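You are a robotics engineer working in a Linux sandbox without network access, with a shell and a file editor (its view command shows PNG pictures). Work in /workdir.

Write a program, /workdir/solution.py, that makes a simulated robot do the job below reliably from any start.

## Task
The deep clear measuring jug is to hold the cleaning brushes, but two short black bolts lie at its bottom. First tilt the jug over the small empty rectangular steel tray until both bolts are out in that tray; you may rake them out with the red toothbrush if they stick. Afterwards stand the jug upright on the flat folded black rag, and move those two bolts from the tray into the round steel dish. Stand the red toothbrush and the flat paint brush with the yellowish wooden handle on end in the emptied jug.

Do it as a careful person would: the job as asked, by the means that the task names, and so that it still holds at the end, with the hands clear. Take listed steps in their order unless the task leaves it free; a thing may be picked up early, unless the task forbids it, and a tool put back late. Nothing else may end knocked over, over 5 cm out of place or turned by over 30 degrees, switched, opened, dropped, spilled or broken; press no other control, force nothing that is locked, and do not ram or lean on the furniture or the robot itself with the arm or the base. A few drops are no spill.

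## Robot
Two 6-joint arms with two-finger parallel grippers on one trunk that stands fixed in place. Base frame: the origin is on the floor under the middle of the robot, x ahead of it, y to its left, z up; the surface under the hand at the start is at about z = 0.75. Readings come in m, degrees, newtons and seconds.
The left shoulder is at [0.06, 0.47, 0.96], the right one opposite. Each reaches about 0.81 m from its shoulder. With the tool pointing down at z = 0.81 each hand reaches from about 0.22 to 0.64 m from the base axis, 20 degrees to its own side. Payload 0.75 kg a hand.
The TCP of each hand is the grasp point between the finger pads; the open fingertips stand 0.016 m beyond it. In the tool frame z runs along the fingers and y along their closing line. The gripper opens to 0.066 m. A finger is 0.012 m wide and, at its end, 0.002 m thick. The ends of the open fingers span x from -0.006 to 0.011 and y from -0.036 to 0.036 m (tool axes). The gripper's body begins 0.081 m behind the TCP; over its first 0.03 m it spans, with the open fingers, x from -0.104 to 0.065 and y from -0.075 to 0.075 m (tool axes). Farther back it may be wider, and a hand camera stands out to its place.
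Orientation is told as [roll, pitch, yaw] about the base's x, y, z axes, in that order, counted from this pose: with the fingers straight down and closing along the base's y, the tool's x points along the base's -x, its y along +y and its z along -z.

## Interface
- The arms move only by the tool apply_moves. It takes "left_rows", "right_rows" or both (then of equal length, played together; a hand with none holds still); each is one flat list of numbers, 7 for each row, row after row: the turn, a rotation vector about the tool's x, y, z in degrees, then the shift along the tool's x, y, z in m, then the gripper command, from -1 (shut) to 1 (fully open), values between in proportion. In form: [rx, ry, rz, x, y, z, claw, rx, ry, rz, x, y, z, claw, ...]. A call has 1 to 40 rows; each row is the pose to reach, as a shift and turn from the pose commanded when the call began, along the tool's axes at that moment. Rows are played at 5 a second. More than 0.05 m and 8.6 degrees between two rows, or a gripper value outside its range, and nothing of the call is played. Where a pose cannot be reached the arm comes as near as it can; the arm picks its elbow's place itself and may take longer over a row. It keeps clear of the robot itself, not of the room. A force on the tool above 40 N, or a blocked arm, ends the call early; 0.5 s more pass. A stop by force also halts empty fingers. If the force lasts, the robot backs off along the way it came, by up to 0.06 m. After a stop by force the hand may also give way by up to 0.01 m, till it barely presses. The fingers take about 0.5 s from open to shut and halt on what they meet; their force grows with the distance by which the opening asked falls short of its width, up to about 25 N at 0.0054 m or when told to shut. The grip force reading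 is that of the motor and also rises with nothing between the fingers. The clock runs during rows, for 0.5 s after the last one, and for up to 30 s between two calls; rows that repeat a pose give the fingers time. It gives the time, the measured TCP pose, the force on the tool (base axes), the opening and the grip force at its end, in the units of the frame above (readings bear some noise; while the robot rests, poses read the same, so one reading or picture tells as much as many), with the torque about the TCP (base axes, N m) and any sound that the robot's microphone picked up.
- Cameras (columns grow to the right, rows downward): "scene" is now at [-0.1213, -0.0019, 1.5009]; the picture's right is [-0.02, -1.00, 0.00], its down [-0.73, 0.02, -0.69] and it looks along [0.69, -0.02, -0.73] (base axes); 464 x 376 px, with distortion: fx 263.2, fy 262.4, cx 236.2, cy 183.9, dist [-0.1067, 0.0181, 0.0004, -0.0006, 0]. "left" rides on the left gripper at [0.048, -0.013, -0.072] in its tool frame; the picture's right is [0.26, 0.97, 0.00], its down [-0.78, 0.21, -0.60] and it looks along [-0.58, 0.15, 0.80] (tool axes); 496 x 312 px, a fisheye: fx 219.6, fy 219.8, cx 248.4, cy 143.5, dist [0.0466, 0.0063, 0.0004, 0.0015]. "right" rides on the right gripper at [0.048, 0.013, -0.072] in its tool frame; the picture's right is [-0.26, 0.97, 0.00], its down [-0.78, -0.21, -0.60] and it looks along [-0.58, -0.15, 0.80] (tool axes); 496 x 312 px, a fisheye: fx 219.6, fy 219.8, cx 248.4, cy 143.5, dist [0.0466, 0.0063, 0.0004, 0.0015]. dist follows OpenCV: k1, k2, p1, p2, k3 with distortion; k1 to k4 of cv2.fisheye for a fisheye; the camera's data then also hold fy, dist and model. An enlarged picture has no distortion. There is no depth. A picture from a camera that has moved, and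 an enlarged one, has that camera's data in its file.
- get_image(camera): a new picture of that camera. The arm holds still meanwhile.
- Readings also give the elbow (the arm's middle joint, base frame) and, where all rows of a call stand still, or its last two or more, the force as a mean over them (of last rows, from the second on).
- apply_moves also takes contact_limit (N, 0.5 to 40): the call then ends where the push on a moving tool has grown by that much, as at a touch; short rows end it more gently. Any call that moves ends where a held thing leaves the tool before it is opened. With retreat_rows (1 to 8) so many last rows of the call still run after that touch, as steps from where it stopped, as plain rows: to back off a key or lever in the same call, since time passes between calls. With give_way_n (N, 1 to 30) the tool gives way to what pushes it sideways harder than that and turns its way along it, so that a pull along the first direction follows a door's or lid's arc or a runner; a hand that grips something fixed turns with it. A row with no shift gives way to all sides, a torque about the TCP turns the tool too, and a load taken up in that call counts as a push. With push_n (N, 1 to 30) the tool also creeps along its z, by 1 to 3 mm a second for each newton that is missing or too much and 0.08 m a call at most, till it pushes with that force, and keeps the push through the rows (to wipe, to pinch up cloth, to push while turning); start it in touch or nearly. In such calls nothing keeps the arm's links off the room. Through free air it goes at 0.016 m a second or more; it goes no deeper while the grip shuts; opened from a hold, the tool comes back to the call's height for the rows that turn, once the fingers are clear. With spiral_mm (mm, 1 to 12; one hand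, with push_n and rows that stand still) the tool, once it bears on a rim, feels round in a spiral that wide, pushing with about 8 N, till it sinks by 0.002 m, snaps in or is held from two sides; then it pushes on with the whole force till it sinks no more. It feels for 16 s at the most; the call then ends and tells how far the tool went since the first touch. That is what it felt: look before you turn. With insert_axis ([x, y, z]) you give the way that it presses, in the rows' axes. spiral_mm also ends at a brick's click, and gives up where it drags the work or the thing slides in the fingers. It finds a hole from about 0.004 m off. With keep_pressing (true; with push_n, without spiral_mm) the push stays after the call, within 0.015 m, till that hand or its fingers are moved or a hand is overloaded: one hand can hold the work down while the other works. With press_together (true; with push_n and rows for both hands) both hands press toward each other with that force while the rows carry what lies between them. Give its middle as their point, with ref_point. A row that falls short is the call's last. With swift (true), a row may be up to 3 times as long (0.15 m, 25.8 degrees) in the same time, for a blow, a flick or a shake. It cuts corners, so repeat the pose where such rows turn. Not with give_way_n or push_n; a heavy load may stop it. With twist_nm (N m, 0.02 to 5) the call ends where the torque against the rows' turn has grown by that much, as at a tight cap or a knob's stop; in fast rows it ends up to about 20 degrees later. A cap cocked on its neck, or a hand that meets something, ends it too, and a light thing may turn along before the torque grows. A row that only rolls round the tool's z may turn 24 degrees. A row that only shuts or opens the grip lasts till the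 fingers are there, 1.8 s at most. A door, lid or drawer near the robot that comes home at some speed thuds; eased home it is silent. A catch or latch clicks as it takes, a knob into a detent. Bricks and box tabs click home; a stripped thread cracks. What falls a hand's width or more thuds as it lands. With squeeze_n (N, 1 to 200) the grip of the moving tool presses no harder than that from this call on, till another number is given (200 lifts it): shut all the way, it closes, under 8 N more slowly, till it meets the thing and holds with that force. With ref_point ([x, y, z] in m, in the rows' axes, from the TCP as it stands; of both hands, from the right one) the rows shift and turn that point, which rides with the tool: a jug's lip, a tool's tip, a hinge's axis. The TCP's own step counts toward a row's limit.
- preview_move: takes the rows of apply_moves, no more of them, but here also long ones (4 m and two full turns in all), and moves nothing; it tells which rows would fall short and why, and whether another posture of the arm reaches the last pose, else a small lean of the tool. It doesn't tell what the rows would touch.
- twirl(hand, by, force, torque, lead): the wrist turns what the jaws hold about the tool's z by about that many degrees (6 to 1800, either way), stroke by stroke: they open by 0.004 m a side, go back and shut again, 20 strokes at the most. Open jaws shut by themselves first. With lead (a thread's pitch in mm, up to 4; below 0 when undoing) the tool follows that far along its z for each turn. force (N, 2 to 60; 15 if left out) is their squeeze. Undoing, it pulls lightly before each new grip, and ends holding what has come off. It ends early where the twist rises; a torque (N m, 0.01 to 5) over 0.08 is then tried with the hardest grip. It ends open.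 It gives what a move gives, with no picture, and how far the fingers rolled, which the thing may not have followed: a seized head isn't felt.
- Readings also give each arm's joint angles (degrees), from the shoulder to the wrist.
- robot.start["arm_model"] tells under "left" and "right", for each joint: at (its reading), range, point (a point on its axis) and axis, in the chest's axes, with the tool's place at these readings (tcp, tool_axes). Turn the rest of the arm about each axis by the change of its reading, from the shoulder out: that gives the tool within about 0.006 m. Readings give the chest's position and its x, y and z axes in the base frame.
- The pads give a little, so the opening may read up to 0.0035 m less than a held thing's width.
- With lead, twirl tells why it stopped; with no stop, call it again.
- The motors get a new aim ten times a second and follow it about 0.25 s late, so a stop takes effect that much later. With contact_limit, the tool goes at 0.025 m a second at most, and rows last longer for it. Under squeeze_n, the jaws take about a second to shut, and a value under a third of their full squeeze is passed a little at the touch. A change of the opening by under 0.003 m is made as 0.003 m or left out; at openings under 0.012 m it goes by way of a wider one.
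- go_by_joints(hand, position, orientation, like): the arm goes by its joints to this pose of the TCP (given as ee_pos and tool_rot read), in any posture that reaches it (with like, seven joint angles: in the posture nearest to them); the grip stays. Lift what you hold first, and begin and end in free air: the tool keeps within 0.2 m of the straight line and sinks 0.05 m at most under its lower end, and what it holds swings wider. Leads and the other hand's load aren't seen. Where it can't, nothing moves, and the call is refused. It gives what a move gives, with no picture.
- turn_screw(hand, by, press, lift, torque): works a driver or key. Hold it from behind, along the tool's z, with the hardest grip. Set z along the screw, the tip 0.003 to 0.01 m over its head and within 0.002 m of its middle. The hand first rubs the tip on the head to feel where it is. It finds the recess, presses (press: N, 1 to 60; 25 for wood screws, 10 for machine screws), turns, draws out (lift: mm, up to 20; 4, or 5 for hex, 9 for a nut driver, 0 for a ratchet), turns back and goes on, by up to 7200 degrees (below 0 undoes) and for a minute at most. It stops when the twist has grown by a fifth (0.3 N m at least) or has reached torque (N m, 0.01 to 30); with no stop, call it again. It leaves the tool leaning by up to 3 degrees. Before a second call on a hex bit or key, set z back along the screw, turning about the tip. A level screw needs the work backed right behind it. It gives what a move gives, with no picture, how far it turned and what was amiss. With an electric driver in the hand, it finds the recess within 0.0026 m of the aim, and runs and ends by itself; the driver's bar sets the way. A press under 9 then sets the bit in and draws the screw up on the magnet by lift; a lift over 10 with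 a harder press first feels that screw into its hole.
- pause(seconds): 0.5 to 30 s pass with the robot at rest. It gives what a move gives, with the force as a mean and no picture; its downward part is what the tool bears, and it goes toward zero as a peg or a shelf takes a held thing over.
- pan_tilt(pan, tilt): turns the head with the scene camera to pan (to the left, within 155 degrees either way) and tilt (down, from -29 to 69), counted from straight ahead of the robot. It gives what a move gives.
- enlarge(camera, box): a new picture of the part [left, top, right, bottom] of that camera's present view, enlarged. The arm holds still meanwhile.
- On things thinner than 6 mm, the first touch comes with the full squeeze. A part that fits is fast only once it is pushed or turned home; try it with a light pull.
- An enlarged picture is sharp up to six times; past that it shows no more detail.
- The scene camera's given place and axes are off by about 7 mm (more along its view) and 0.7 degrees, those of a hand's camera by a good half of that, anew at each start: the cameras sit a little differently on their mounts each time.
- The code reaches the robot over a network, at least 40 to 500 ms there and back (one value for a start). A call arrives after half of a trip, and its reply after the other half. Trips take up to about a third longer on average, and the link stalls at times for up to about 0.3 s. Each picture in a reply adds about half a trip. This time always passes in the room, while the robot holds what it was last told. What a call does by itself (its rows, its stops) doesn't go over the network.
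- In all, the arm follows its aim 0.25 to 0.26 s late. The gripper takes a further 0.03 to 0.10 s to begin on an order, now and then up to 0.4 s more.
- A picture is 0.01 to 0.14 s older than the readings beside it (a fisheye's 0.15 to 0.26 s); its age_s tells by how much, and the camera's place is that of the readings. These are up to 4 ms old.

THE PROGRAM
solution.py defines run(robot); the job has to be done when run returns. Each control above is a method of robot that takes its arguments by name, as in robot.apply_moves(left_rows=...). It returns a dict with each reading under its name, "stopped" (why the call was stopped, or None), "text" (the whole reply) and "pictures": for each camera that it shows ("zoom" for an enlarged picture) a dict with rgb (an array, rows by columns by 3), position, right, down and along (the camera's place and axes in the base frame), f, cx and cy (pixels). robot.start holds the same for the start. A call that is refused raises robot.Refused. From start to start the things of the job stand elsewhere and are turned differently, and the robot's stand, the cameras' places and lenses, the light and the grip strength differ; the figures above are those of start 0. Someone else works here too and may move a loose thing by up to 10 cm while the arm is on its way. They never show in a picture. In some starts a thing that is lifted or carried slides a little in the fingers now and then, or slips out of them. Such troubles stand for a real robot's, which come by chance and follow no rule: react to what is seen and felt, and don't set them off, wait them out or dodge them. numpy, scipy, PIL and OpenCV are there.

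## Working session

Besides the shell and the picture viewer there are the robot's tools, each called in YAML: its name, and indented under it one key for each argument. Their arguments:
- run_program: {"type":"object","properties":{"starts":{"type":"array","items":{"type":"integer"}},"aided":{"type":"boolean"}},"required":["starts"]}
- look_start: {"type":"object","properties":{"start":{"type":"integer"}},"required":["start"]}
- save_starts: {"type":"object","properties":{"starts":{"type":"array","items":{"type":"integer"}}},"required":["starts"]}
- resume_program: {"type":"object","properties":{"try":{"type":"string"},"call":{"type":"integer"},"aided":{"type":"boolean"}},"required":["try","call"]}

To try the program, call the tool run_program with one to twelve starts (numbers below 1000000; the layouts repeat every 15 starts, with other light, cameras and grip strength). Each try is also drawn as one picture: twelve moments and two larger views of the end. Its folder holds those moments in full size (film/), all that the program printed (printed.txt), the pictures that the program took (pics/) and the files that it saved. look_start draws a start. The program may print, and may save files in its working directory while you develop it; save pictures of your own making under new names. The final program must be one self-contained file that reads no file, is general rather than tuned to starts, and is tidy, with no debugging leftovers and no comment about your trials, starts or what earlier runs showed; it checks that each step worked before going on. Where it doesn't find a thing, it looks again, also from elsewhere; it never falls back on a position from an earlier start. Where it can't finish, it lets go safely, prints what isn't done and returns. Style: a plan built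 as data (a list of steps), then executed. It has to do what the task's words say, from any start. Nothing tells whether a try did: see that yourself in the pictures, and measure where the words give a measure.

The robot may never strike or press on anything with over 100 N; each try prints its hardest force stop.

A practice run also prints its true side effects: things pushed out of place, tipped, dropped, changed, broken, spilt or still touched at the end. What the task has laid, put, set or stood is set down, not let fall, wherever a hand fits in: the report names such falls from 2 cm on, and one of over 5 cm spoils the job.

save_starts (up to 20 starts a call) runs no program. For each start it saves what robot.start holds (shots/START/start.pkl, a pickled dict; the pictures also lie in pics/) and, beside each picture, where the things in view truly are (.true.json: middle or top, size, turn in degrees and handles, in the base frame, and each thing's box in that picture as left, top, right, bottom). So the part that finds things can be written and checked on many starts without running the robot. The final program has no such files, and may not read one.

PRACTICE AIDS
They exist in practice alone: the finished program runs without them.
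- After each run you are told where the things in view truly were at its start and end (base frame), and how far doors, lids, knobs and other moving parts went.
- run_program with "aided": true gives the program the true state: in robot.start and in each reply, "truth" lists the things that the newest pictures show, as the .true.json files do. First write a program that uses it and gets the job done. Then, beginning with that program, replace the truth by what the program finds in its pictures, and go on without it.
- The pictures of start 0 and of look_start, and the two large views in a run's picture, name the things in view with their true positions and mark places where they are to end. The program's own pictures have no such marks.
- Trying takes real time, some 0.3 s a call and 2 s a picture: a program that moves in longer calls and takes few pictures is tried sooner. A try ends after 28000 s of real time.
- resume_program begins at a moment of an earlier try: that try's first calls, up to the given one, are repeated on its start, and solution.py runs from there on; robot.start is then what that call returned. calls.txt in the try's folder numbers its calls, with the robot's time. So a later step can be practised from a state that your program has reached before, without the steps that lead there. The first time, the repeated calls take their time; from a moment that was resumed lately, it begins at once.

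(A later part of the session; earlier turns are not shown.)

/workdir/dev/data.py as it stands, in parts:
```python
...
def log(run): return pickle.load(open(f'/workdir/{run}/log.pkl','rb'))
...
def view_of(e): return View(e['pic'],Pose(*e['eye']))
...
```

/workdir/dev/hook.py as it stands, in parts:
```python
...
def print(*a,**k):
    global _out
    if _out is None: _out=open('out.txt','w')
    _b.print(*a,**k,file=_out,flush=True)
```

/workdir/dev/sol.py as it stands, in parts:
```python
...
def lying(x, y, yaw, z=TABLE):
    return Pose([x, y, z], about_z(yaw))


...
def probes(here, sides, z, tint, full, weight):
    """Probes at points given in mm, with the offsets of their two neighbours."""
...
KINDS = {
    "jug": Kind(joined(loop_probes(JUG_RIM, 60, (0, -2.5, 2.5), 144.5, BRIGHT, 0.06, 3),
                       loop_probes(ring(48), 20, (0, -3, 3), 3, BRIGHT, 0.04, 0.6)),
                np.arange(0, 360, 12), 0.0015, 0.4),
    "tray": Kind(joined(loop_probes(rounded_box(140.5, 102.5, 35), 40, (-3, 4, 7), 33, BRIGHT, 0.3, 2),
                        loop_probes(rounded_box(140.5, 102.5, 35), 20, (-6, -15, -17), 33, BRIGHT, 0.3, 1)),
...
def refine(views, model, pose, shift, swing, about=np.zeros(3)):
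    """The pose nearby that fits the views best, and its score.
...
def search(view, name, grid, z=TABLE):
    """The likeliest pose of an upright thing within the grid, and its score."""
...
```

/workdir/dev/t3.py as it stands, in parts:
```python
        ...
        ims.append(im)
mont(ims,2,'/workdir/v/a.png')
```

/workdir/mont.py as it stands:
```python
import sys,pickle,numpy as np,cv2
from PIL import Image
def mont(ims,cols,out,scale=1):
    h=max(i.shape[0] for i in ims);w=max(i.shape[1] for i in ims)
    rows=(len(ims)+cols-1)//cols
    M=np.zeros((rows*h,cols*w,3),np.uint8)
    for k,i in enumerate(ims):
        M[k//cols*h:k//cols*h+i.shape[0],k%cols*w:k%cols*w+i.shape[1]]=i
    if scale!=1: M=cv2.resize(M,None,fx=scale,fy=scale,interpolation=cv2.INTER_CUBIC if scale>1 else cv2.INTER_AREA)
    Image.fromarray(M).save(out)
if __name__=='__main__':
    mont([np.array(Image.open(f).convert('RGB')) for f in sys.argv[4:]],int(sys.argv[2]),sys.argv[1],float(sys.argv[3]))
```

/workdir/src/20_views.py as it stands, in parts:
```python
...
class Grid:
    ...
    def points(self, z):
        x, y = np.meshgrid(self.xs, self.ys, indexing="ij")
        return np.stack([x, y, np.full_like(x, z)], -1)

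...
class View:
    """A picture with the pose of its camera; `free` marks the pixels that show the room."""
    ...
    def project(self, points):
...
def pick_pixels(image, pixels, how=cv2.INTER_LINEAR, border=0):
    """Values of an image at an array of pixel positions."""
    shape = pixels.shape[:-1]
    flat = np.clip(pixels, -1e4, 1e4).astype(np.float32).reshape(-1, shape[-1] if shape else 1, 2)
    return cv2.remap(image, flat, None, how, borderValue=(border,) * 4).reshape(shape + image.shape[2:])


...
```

run_program:
  starts: [0]
  aided: true

```text
start 0: the program ran to its end; ended at 179 s after 106 calls; force stops 0; side effects: none; picture: runs/009_start0/film.png
truly, at the start (base frame, m): measuring jug middle [0.45, -0.115, 0.822], turned -90.0 degrees; small steel tray middle [0.43, -0.38, 0.766], turned -90.0 degrees; folded dark rag middle [0.397, 0.259, 0.757], turned -101.0 degrees; short bolt middle [0.45, -0.092, 0.759], turned -90.0 degrees; steel parts dish middle [0.725, -0.239, 0.771], turned -97.0 degrees; short bolt middle [0.45, -0.132, 0.759], turned -90.0 degrees; old toothbrush middle [0.34, -0.191, 0.757], turned -90.0 degrees; parts brush middle [0.27, -0.205, 0.754], turned -125.0 degrees; green cloth middle [0.437, -0.605, 0.762], its own corners [[0.346, -0.63, 0.751], [0.424, -0.682, 0.751], [0.491, -0.572, 0.751], [0.333, -0.575, 0.751]], 46% lying open
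truly, at the end (base frame, m): measuring jug middle [0.453, -0.104, 0.822], turned -86.0 degrees; small steel tray middle [0.43, -0.38, 0.766], turned -90.0 degrees; folded dark rag middle [0.397, 0.259, 0.757], turned -101.0 degrees; short bolt middle [0.431, -0.331, 0.759], turned -105.0 degrees; steel parts dish middle [0.725, -0.239, 0.771], turned -97.0 degrees; short bolt middle [0.383, -0.324, 0.759], turned -61.0 degrees; old toothbrush middle [0.34, -0.191, 0.757], turned -90.0 degrees; parts brush middle [0.27, -0.205, 0.754], turned -125.0 degrees; green cloth middle [0.437, -0.605, 0.762], its own corners [[0.346, -0.63, 0.751], [0.424, -0.682, 0.751], [0.491, -0.572, 0.751], [0.333, -0.575, 0.751]], 46% lying open; red screwdriver middle [0.527, 0.63, 0.77], turned -32.0 degrees; unwashed fork leg middle [0.283, -0.938, 0.772], turned -90.0 degrees; ratchet handle middle [0.579, 0.722, 0.804], turned -165.0 degrees; club hammer middle [0.662, 0.707, 0.789], turned -163.0 degrees
```

```bash
cd /workdir && sed -n '/^jug/,$p' runs/009_start0/out.txt | cut -c1-230 | sed 's/measuring/jug/;s/short bol/b/g' && cat > dev/show.py <<'E'
# show.py run cols scale [tag-regex] [cam]
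from data import *
import re
run=glob.glob(f'/workdir/runs/{sys.argv[1]}*')[0][9:]; L=log(run); ims=[]
pat=sys.argv[4] if len(sys.argv)>4 else '.'; cam=sys.argv[5] if len(sys.argv)>5 else None
for e in L:
    if re.search(pat,f"{e['tag']}#{e['n']}#") and e['tag'] and (cam is None or e['cam'] in cam):
        im=e['pic']['rgb'].copy(); cv2.putText(im,f"{e['n']} {e['tag']}",(3,14),0,0.55,(255,255,0),1); ims.append(im)
print(len(ims)); mont(ims,int(sys.argv[2]),'/workdir/v/a.png',float(sys.argv[3]))
E
cd dev && python3 show.py 009 4 0.9 'over|pre|at#|shut|lift|model'
```

```text
jug [ 0.443 -0.105  0.75 ] 93.05293620402136 tray [ 0.417 -0.383  0.75 ] -0.4565112540313099
slack 38.585438137306014 [ 13.395  31.415 107.253  84.03   63.253  44.836] clear 0.017082400838405957
  #43 t=101.7 r n=17 p=[ 0.428 -0.114  1.028] z=[ 0.47  0.16 -0.87] q=[ 50.  13.  84. -16.  55.  36.] w=0.0661 gf=0.0 F=[-8.5, -10.1, -3.3]
  #46 t=107.0 r n=17 p=[ 0.442 -0.181  1.018] z=[ 0.    0.17 -0.99] q=[ 34.  20.  72.  10.  80. 123.] w=0.0661 gf=0.0 F=[-15.6, -9.2, -7.1]
  #49 t=111.2 r n=11 p=[ 0.45  -0.238  0.976] z=[-0.05  0.93 -0.37] q=[  7.  19. 106.  76.  71.  57.] w=0.0661 gf=0.0 F=[-2.8, -1.3, 3.5]
  #51 t=113.1 r n=5 p=[ 0.451 -0.238  0.906] z=[-0.05  0.93 -0.37] q=[  7.  28. 108.  79.  68.  46.] w=0.0661 gf=0.0 F=[3.3, 0.4, 5.8]
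  #52 t=114.1 r n=2 p=[ 0.451 -0.238  0.902] z=[-0.05  0.93 -0.38] q=[  7.  28. 108.  79.  68.  46.] w=0.0661 gf=0.1 F=[3.2, -0.2, 4.9]
  #55 t=116.4 r n=6 p=[ 0.445 -0.194  0.885] z=[-0.05  0.92 -0.38] q=[ 13.  31. 108.  84.  63.  45.] w=0.0661 gf=0.0 F=[-11.5, -4.7, 4.0]
  #56 t=117.4 r n=2 p=[ 0.449 -0.191  0.884] z=[-0.04  0.93 -0.37] q=[ 13.  31. 107.  84.  63.  45.] w=0.0661 gf=0.1 F=[-13.5, -3.4, 4.7]
  #57 t=118.5 r n=2 p=[ 0.448 -0.192  0.882] z=[-0.05  0.92 -0.38] q=[ 13.  32. 107.  84.  63.  45.] w=0.0661 gf=0.1 F=[-12.6, -2.9, 4.5]
  #60 t=120.3 r n=3 p=[ 0.448 -0.192  0.882] z=[-0.05  0.92 -0.38] q=[ 13.  32. 107.  84.  63.  45.] w=0.0216 gf=25.2 F=[-10.0, -1.2, 5.6]
shut [('jug', [0.452, -0.115, 0.823], -88.0, 0), ('b', [0.448, -0.093, 0.759], -82.0, 31), ('b', [0.45, -0.133, 0.759], -83.0, 31)]
  #63 t=123.0 r n=8 p=[ 0.446 -0.194  0.935] z=[-0.06  0.92 -0.39] q=[ 13.  24. 106.  79.  64.  56.] w=0.0216 gf=25.1 F=[-0.1, 0.1, -11.8]
lift [('jug', [0.449, -0.118, 0.874], -88.0, 2), ('b', [0.444, -0.097, 0.81], -83.0, 29), ('b', [0.445, -0.137, 0.81], -84.0, 29)]
[(0, 27), (15, 34), (30, 41), (45, 48), (60, 52), (75, 54), (90, 51), (105, 42), (120, 30), (135, 17), (150, 5)]
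  #66 t=128.0 r n=20 p=[ 0.416 -0.539  0.948] z=[-0.    0.93 -0.37] q=[-36.  27.  98.  52.  99.  43.] w=0.0216 gf=24.9 F=[-11.6, 10.0, 0.6]
  #67 t=131.4 r n=14 p=[ 0.419 -0.471  0.984] z=[-0.02  0.15 -0.99] q=[ -5.   2. 102.  10.  74.  83.] w=0.0216 gf=25.3 F=[14.8, -2.0, 0.1]
pour60 [('jug', [0.428, -0.48, 0.893], -90.0, 60), ('b', [0.427, -0.51, 0.817], -71.0, 54), ('b', [0.429, -0.522, 0.837], -72.0, 54)]
  #70 t=134.1 r n=8 p=[ 0.416 -0.396  0.951] z=[-0.   -0.36 -0.93] q=[ 23.   9. 103. -18.  74. 119.] w=0.0216 gf=24.7 F=[-12.5, -6.0, -5.4]
pour90 [('jug', [0.426, -0.448, 0.88], -139.0, 89), ('b', [0.426, -0.508, 0.829], 49.0, 93), ('b', [0.424, -0.479, 0.819], 113.0, 117)]
  #73 t=136.1 r n=5 p=[ 0.417 -0.352  0.936] z=[-0.  -0.6 -0.8] q=[ 34.  19.  96. -28.  84. 131.] w=0.0216 gf=24.4 F=[-13.2, -9.9, -3.1]
pour105 [('jug', [0.426, -0.422, 0.882], 93.0, 104), ('b', [0.431, -0.341, 0.759], -102.0, 87), ('b', [0.391, -0.321, 0.76], -68.0, 97)]
  #76 t=137.9 r n=4 p=[ 0.416 -0.327  0.924] z=[-0.   -0.73 -0.69] q=[ 39.  27.  90. -33.  92. 136.] w=0.0216 gf=25.0 F=[-12.3, -10.9, -1.8]
pour115 [('jug', [0.426, -0.405, 0.883], 92.0, 114), ('b', [0.431, -0.341, 0.759], -101.0, 90), ('b', [0.383, -0.324, 0.759], -61.0, 149)]
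  #79 t=139.7 r n=4 p=[ 0.417 -0.303  0.909] z=[-0.   -0.83 -0.55] q=[ 43.  36.  83. -37. 100. 139.] w=0.0216 gf=25.4 F=[-11.6, -13.2, 0.2]
pour125 [('jug', [0.426, -0.387, 0.883], 91.0, 124), ('b', [0.431, -0.341, 0.759], -101.0, 90), ('b', [0.383, -0.324, 0.759], -61.0, 149)]
  #82 t=141.8 r n=5 p=[ 0.419 -0.281  0.892] z=[-0.01 -0.92 -0.39] q=[ 46.  46.  74. -41. 108. 140.] w=0.0216 gf=25.3 F=[-12.9, -14.7, 1.2]
pour135 [('jug', [0.427, -0.367, 0.866], 90.0, 123), ('b', [0.431, -0.331, 0.759], -105.0, 90), ('b', [0.383, -0.324, 0.759], -61.0, 149)]
  #85 t=143.8 r n=5 p=[ 0.419 -0.26   0.875] z=[ 0.   -0.97 -0.23] q=[ 49.  56.  65. -47. 117. 139.] w=0.0213 gf=24.8 F=[-12.7, -13.8, 6.7]
pour145 [('jug', [0.428, -0.35, 0.867], 91.0, 133), ('b', [0.431, -0.331, 0.759], -105.0, 90), ('b', [0.383, -0.324, 0.759], -61.0, 149)]
  #88 t=149.2 r n=22 p=[ 0.417 -0.539  0.948] z=[ 0.    0.93 -0.37] q=[-36.  27.  98.  52.  99.  43.] w=0.0213 gf=25.4 F=[-11.3, 10.0, 0.9]
back [('jug', [0.427, -0.454, 0.896], -90.0, 6), ('b', [0.431, -0.331, 0.759], -105.0, 90), ('b', [0.383, -0.324, 0.759], -61.0, 149)]
  #91 t=156.5 r n=31 p=[ 0.448 -0.194  0.888] z=[-0.05  0.92 -0.38] q=[ 13.  31. 107.  83.  63.  46.] w=0.0213 gf=25.3 F=[0.6, -0.8, 3.7]
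  #92 t=157.9 r n=3 p=[ 0.449 -0.194  0.888] z=[-0.05  0.92 -0.38] q=[ 13.  31. 107.  83.  63.  46.] w=0.0602 gf=0.0 F=[-0.8, -0.5, 3.2]
  #93 t=159.9 r n=7 p=[ 0.449 -0.238  0.959] z=[-0.06  0.92 -0.38] q=[  7.  21. 107.  75.  71.  57.] w=0.0602 gf=0.0 F=[-0.8, 1.0, -8.3]
  #94 t=164.4 r n=19 p=[ 0.416 -0.384  0.96 ] z=[-0.03 -0.01 -1.  ] q=[ 14.   5. 103.   2.  70.  -6.] w=0.0602 gf=0.1 F=[0.8, -1.1, -8.6]
  #95 t=166.2 r n=6 p=[ 0.419 -0.382  0.875] z=[ 0.01  0.01 -1.  ] q=[ 14.  11. 113.   2.  52.  -6.] w=0.0602 gf=0.2 F=[2.4, -0.5, 5.9]
  #99 t=169.8 r n=7 p=[ 0.419 -0.382  0.927] z=[ 0.02  0.01 -1.  ] q=[ 14.   6. 108.   2.  61.  -6.] w=0.0602 gf=0.0 F=[1.8, 0.4, 4.1]
  #100 t=171.6 r n=6 p=[ 0.42  -0.382  0.826] z=[ 0.01  0.01 -1.  ] q=[ 14.  17. 115.   2.  43.  -6.] w=0.0602 gf=0.0 F=[3.4, 1.6, 6.4]
  #104 t=175.4 r n=8 p=[ 0.415 -0.383  0.96 ] z=[-0.02 -0.01 -1.  ] q=[ 14.   4. 104.   2.  70.  -6.] w=0.0602 gf=0.1 F=[0.4, -0.6, -9.2]
  #105 t=178.3 r n=11 p=[ 0.259 -0.63   1.094] z=[-0.01  0.02 -1.  ] q=[-40. -19. 103.   2.  94.  -5.] w=0.0602 gf=0.1 F=[-1.3, 2.5, -8.7]
end [('jug', [0.453, -0.104, 0.822], -86.0, 0), ('b', [0.431, -0.331, 0.759], -105.0, 90), ('b', [0.383, -0.324, 0.759], -61.0, 149)]
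11
```

View /workdir/v/a.png

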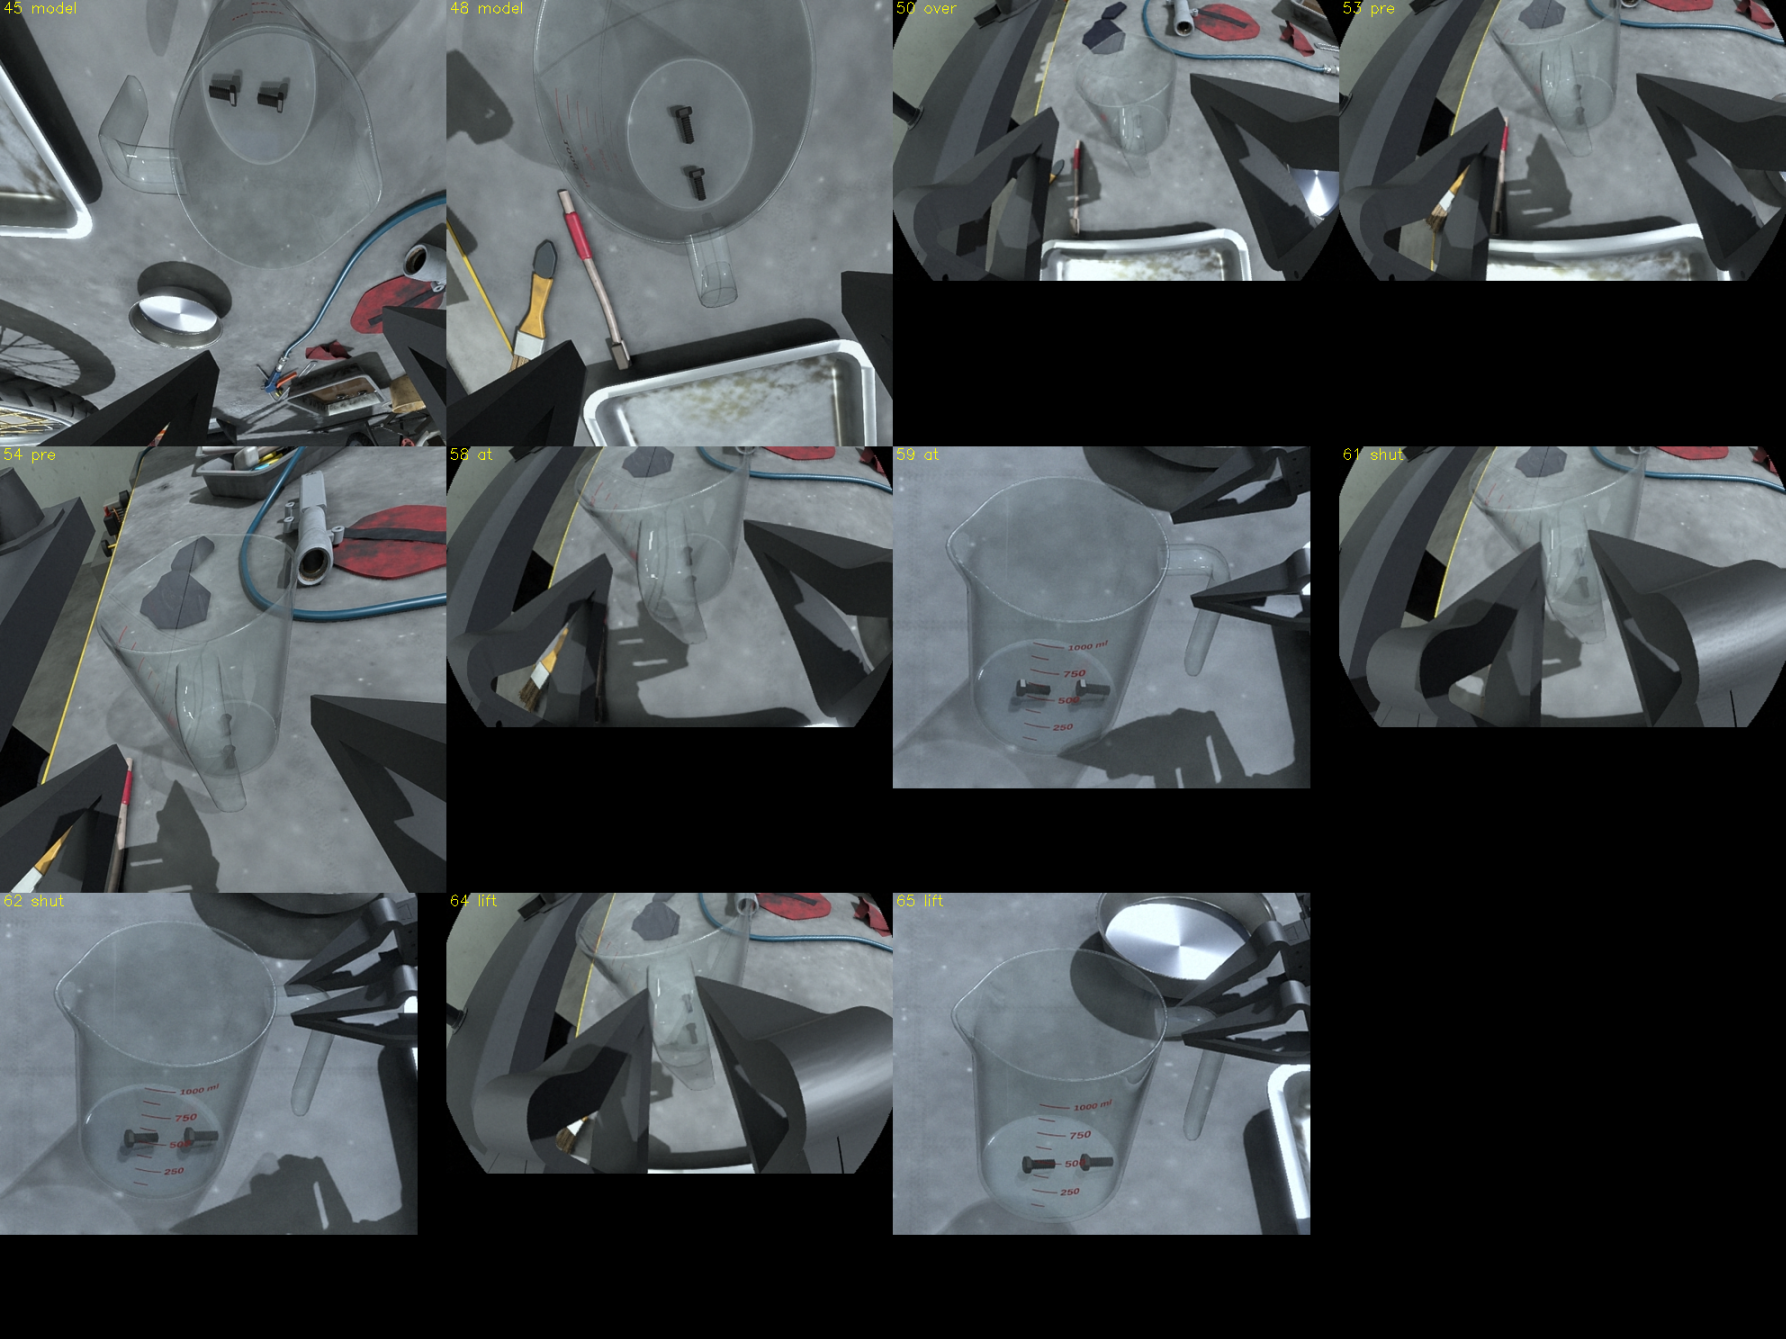

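```bash
cd /workdir/dev && python3 show.py 009 4 0.85 'pour90|pour105|pour125|pour135|back|tray'
```

```text
15
```

View /workdir/v/a.png

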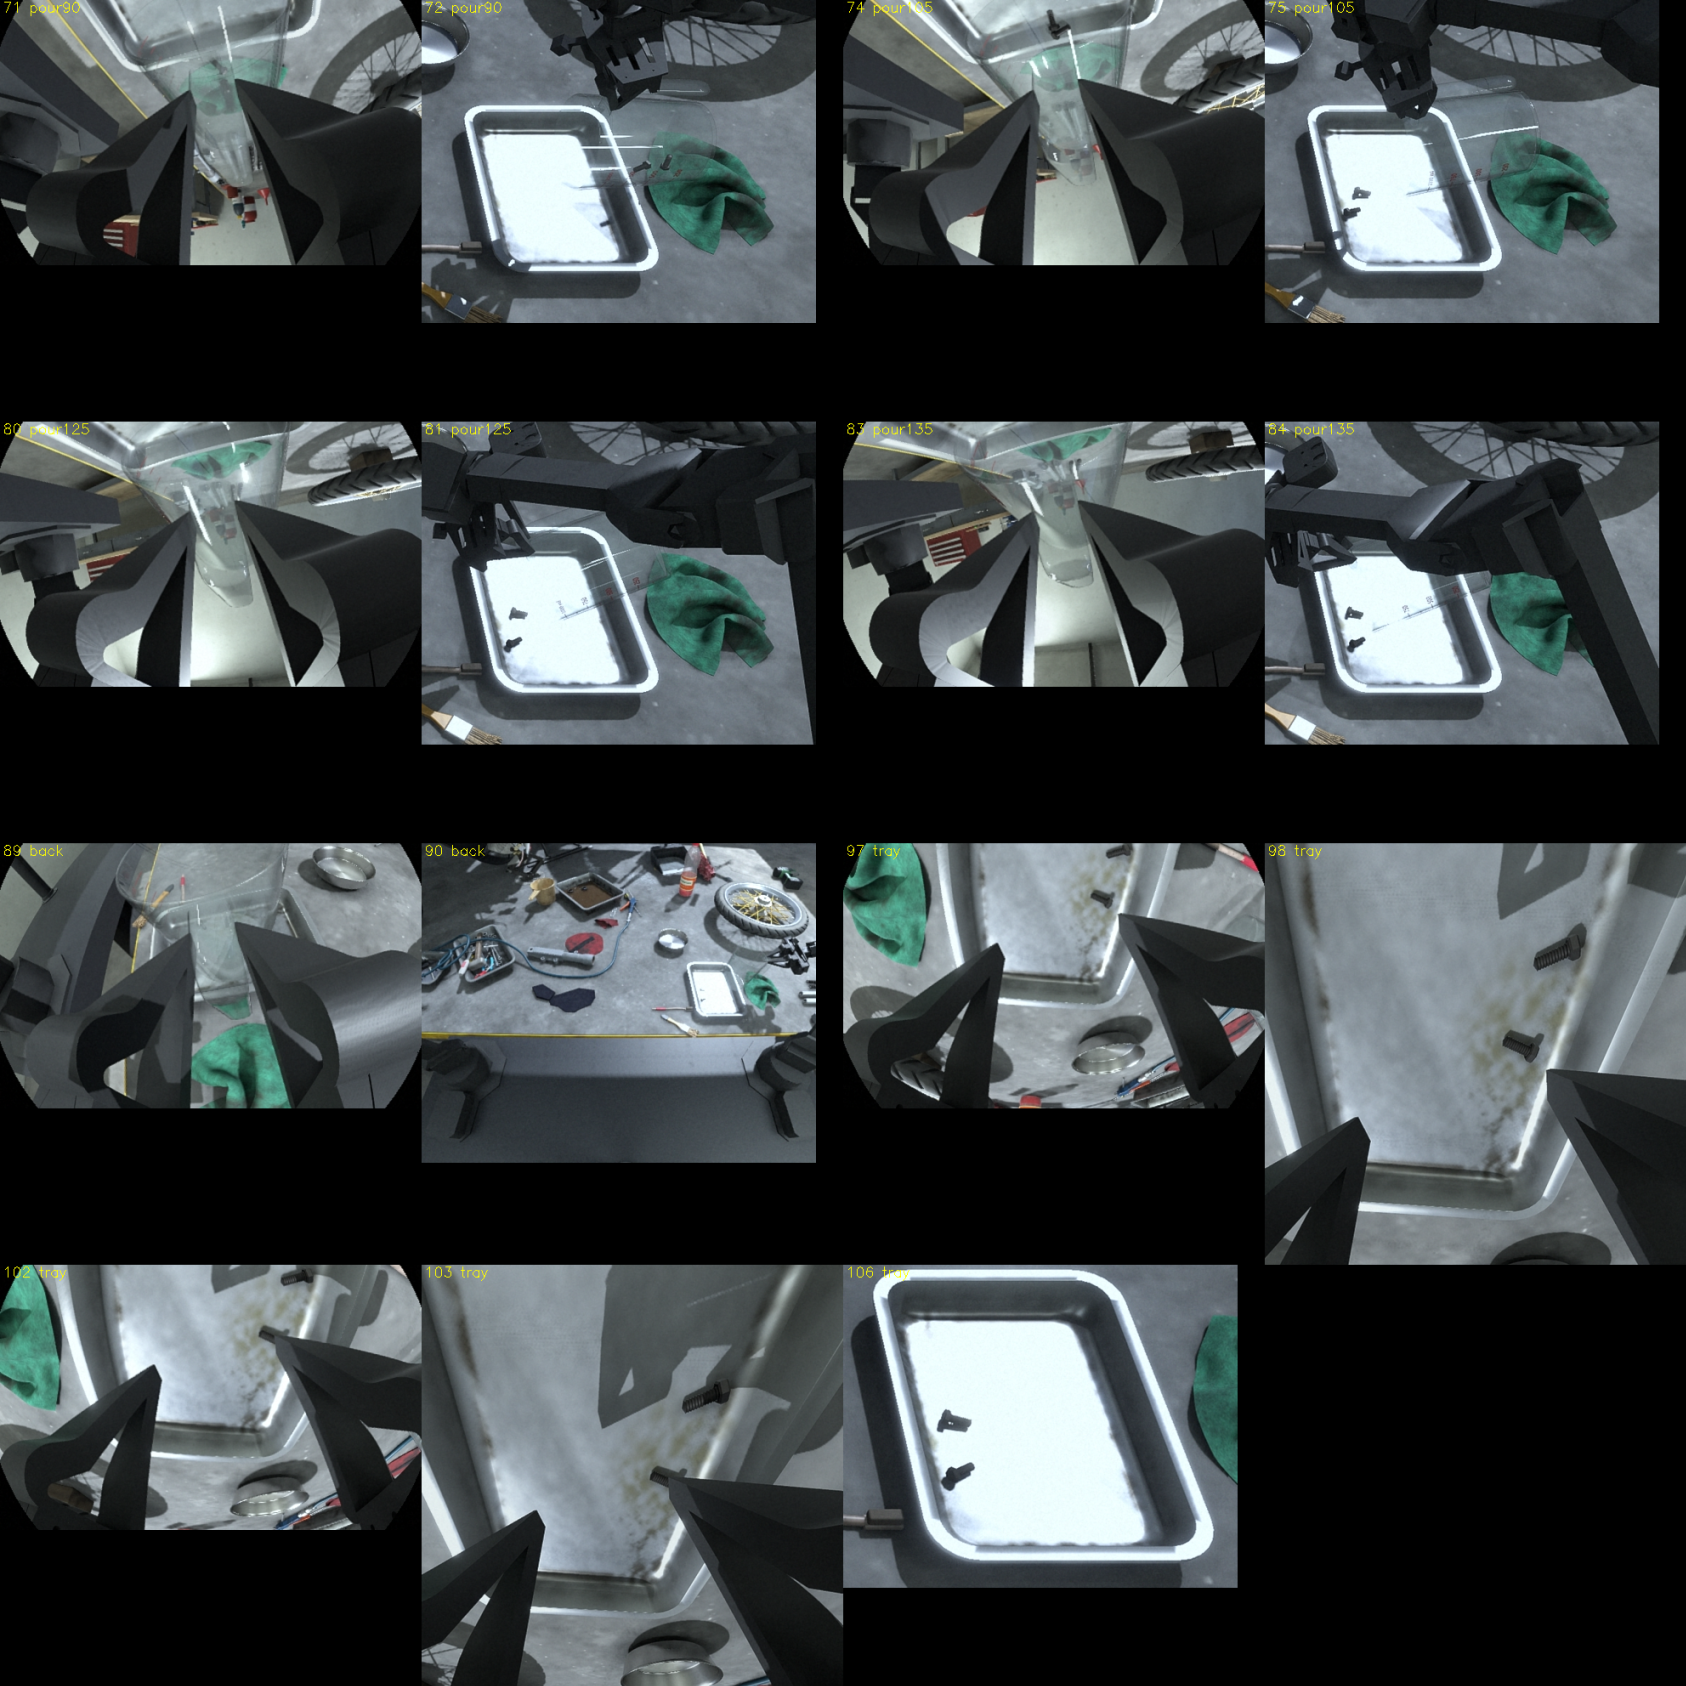

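```bash
cd /workdir/dev && cat >> data.py <<'E'
def draw(v,pts,scale=2,c=(255,0,0),im=None,r=1):
    if im is None: im=cv2.resize(v.rgb,None,fx=scale,fy=scale,interpolation=cv2.INTER_CUBIC)
    for u in v.project(pts):
        if np.abs(u).max()<5000: cv2.circle(im,tuple(np.round((u+0.5)*scale-0.5).astype(int)),r,c,-1)
    return im
def boost(v,g=2.5):
    v2=View(dict(v.picture),v.pose); m=np.median(v.rgb); v2.rgb=np.clip((v.rgb.astype(float)-m)*g+128,0,255).astype(np.uint8); return v2
E
python3 - <<'E'
from data import *
L={e['n']:e for e in log('runs/009_start0')}
vs=[view_of(L[n]) for n in(45,48,54,59)]
J=lying(0.443,-0.105,90)
ims=[]
for v in vs:
    P,s=refine([v],KINDS['jug'].probes,J,(0.004,0.004,0),(0,0,4)); print(P.p,P.yaw,s)
P,s=refine(vs,KINDS['jug'].probes,J,(0.004,0.004,0.002),(0,0,4)); print(P.p,P.yaw,s)
for v in vs:
    v=boost(v); im=draw(v,P(KINDS['jug'].probes.points[:,0]))
    H=np.array([[x,y,z] for y in(-10,10) for x,z in((-60,134),(-70,134),(-80,134),(-92,130),(-95.5,115),(-95.5,90),(-95.5,60),(-95.5,25))])*1e-3
    ims.append(draw(v,P(H),im=im,c=(0,255,0),r=2))
mont(ims,2,'/workdir/v/a.png',0.85)
E
```

```text
[ 0.443 -0.106  0.75 ] 93.01726158650945 0.44152311671829564
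[ 0.444 -0.107  0.75 ] 85.06792775492193 0.15566567001263282
[ 0.444 -0.105  0.75 ] 83.9043860394868 0.29759819896437534
[ 0.442 -0.105  0.75 ] 91.65705554649608 0.5645856341373389
[ 0.443 -0.106  0.749] 93.1979064045451 0.2303979988429034
```

View /workdir/v/a.png

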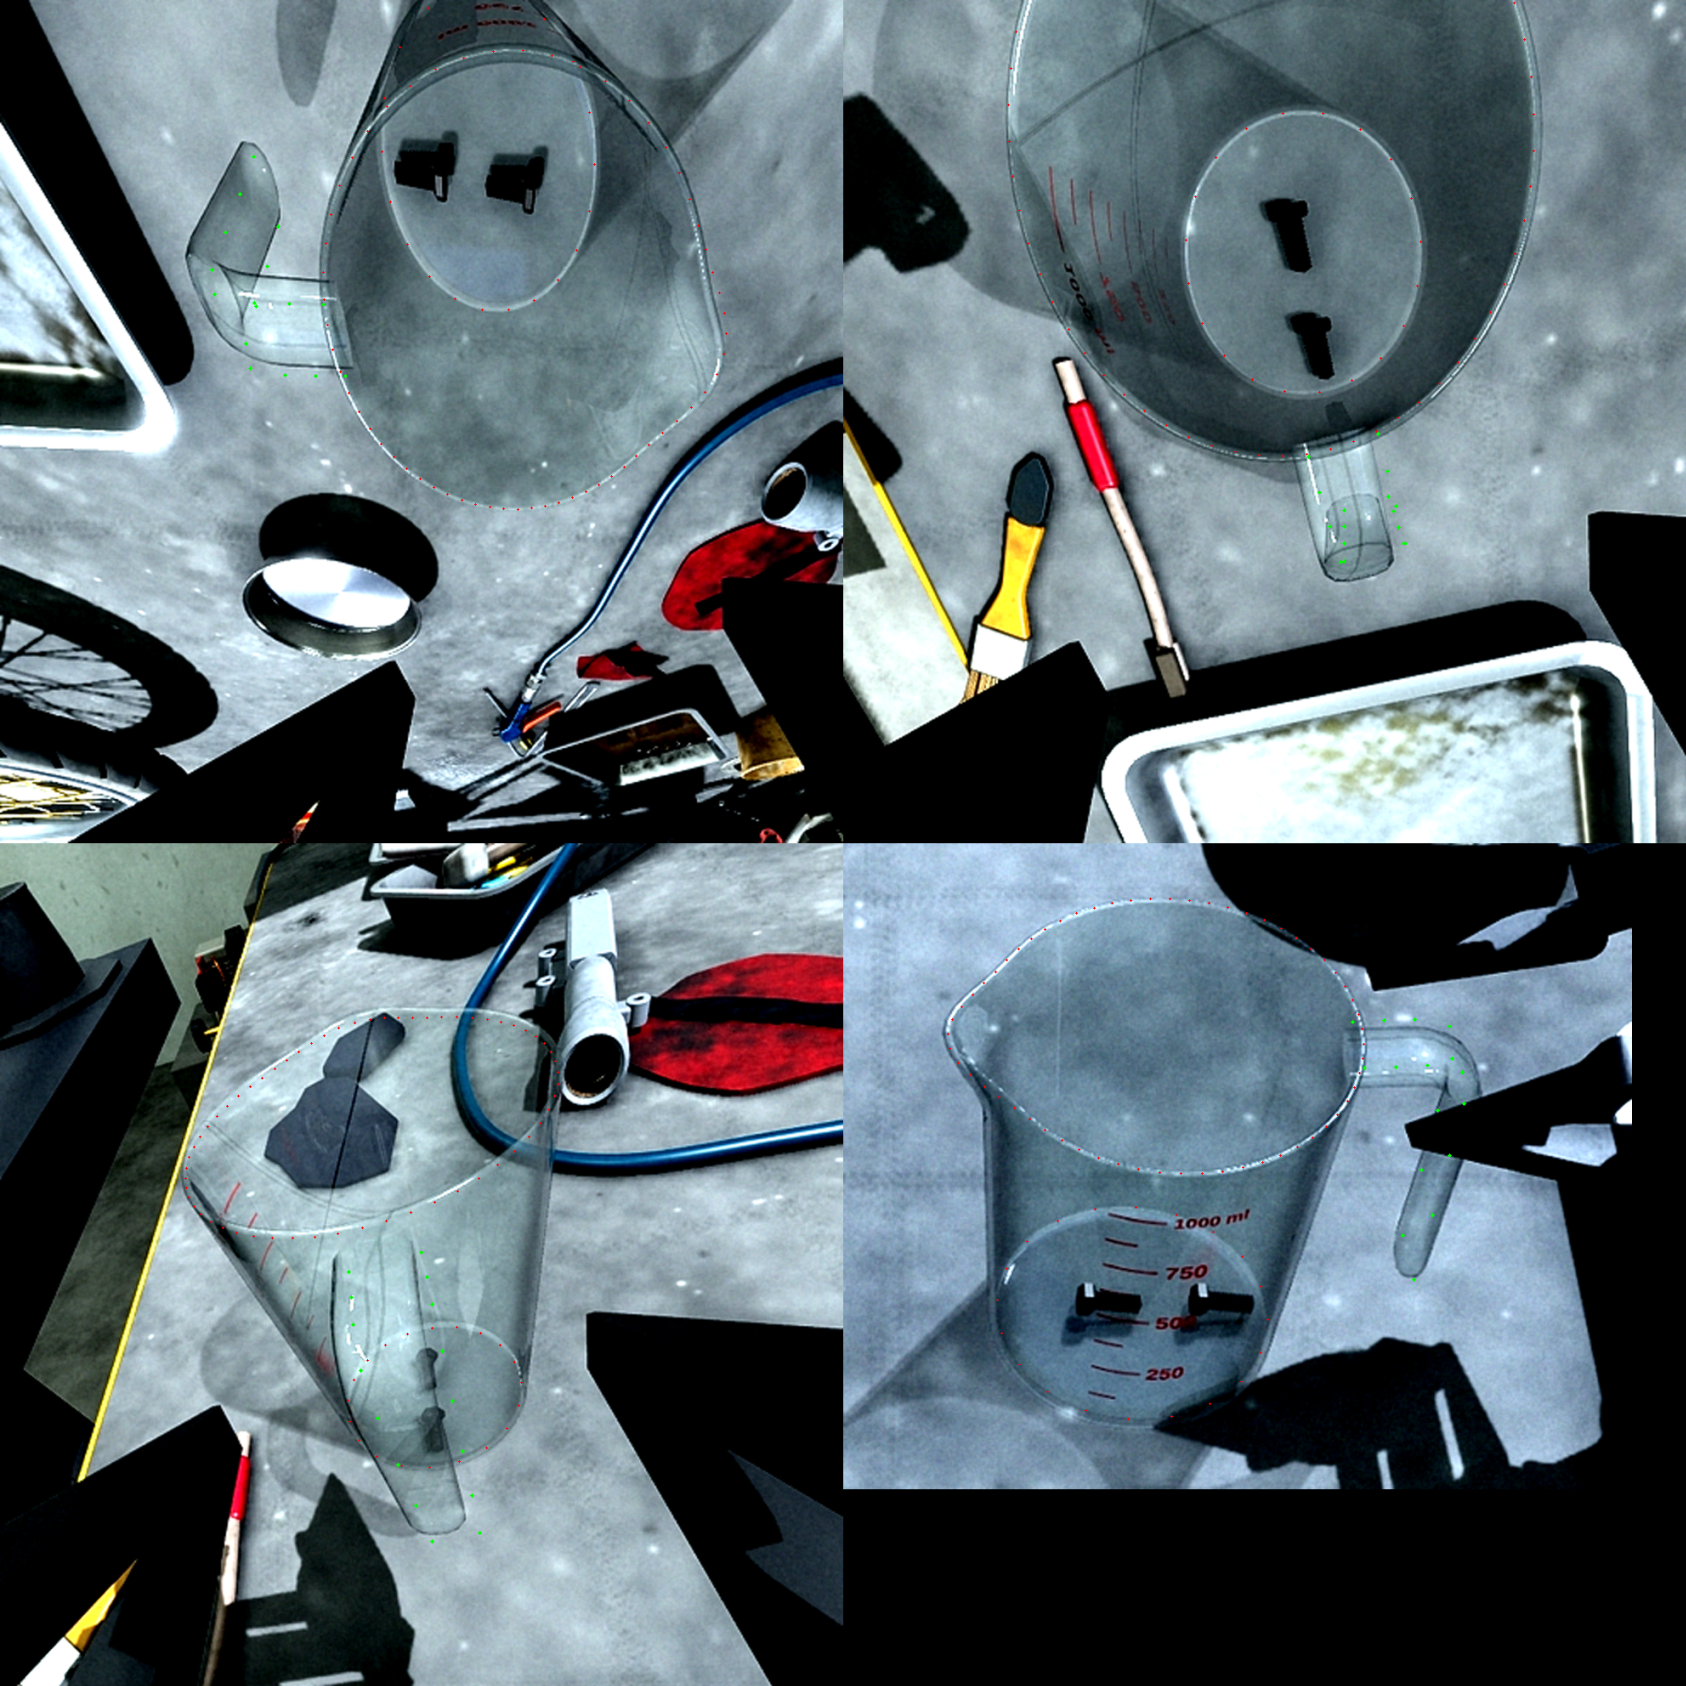

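```bash
cd /workdir/dev && python3 - <<'E'
from data import *
L={e['n']:e for e in log('runs/009_start0')}
J=lying(0.4422,-0.1050,89.6)
ims=[]
for n in (59,45):
    v=boost(view_of(L[n]),2.5)
    rr=np.arange(50,78,0.14); a=np.radians(np.arange(-180,180,0.2))
    pts=np.stack([rr[:,None]*np.cos(a),rr[:,None]*np.sin(a),144.5+0*rr[:,None]*a],-1)*1e-3
    im=pick_pixels(v.rgb,v.project(J(pts))).copy()
    for r in(55,60,65,70,75): im[int((r-50)/0.14),::50]=(255,0,0)
    for t in range(-180,180,2):
        cv2.circle(im,(int((t+180)*5),int((59+12*np.exp(-(t/20)**2)-50)/0.14)),1,(0,255,0),-1)
    ims.append(im)
v=view_of(L[59]); z=np.arange(145,0,-0.25); a=np.radians(np.arange(30,150,0.2)); r=50+8.3*z/140
pts=np.stack([r[:,None]*np.cos(a),r[:,None]*np.sin(a),z[:,None]+0*a],-1)*1e-3
im=pick_pixels(v.rgb,v.project(J(pts))).copy()
for zz in range(10,145,10):
    for t in range(30,150,10): cv2.circle(im,((t-30)*5,(145-zz)*4),1,(0,255,0),-1)
    cv2.putText(im,str(zz),(0,(145-zz)*4),0,0.4,(255,255,0))
for t in range(40,150,10): cv2.putText(im,str(t),((t-30)*5-8,10),0,0.4,(255,255,0))
M=np.zeros((980,1800,3),np.uint8); M[:200]=ims[0]; M[200:400]=ims[1]; M[400:980,:600]=im
mont([M],1,'/workdir/v/a.png')
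E
```

```text
(no output)
```

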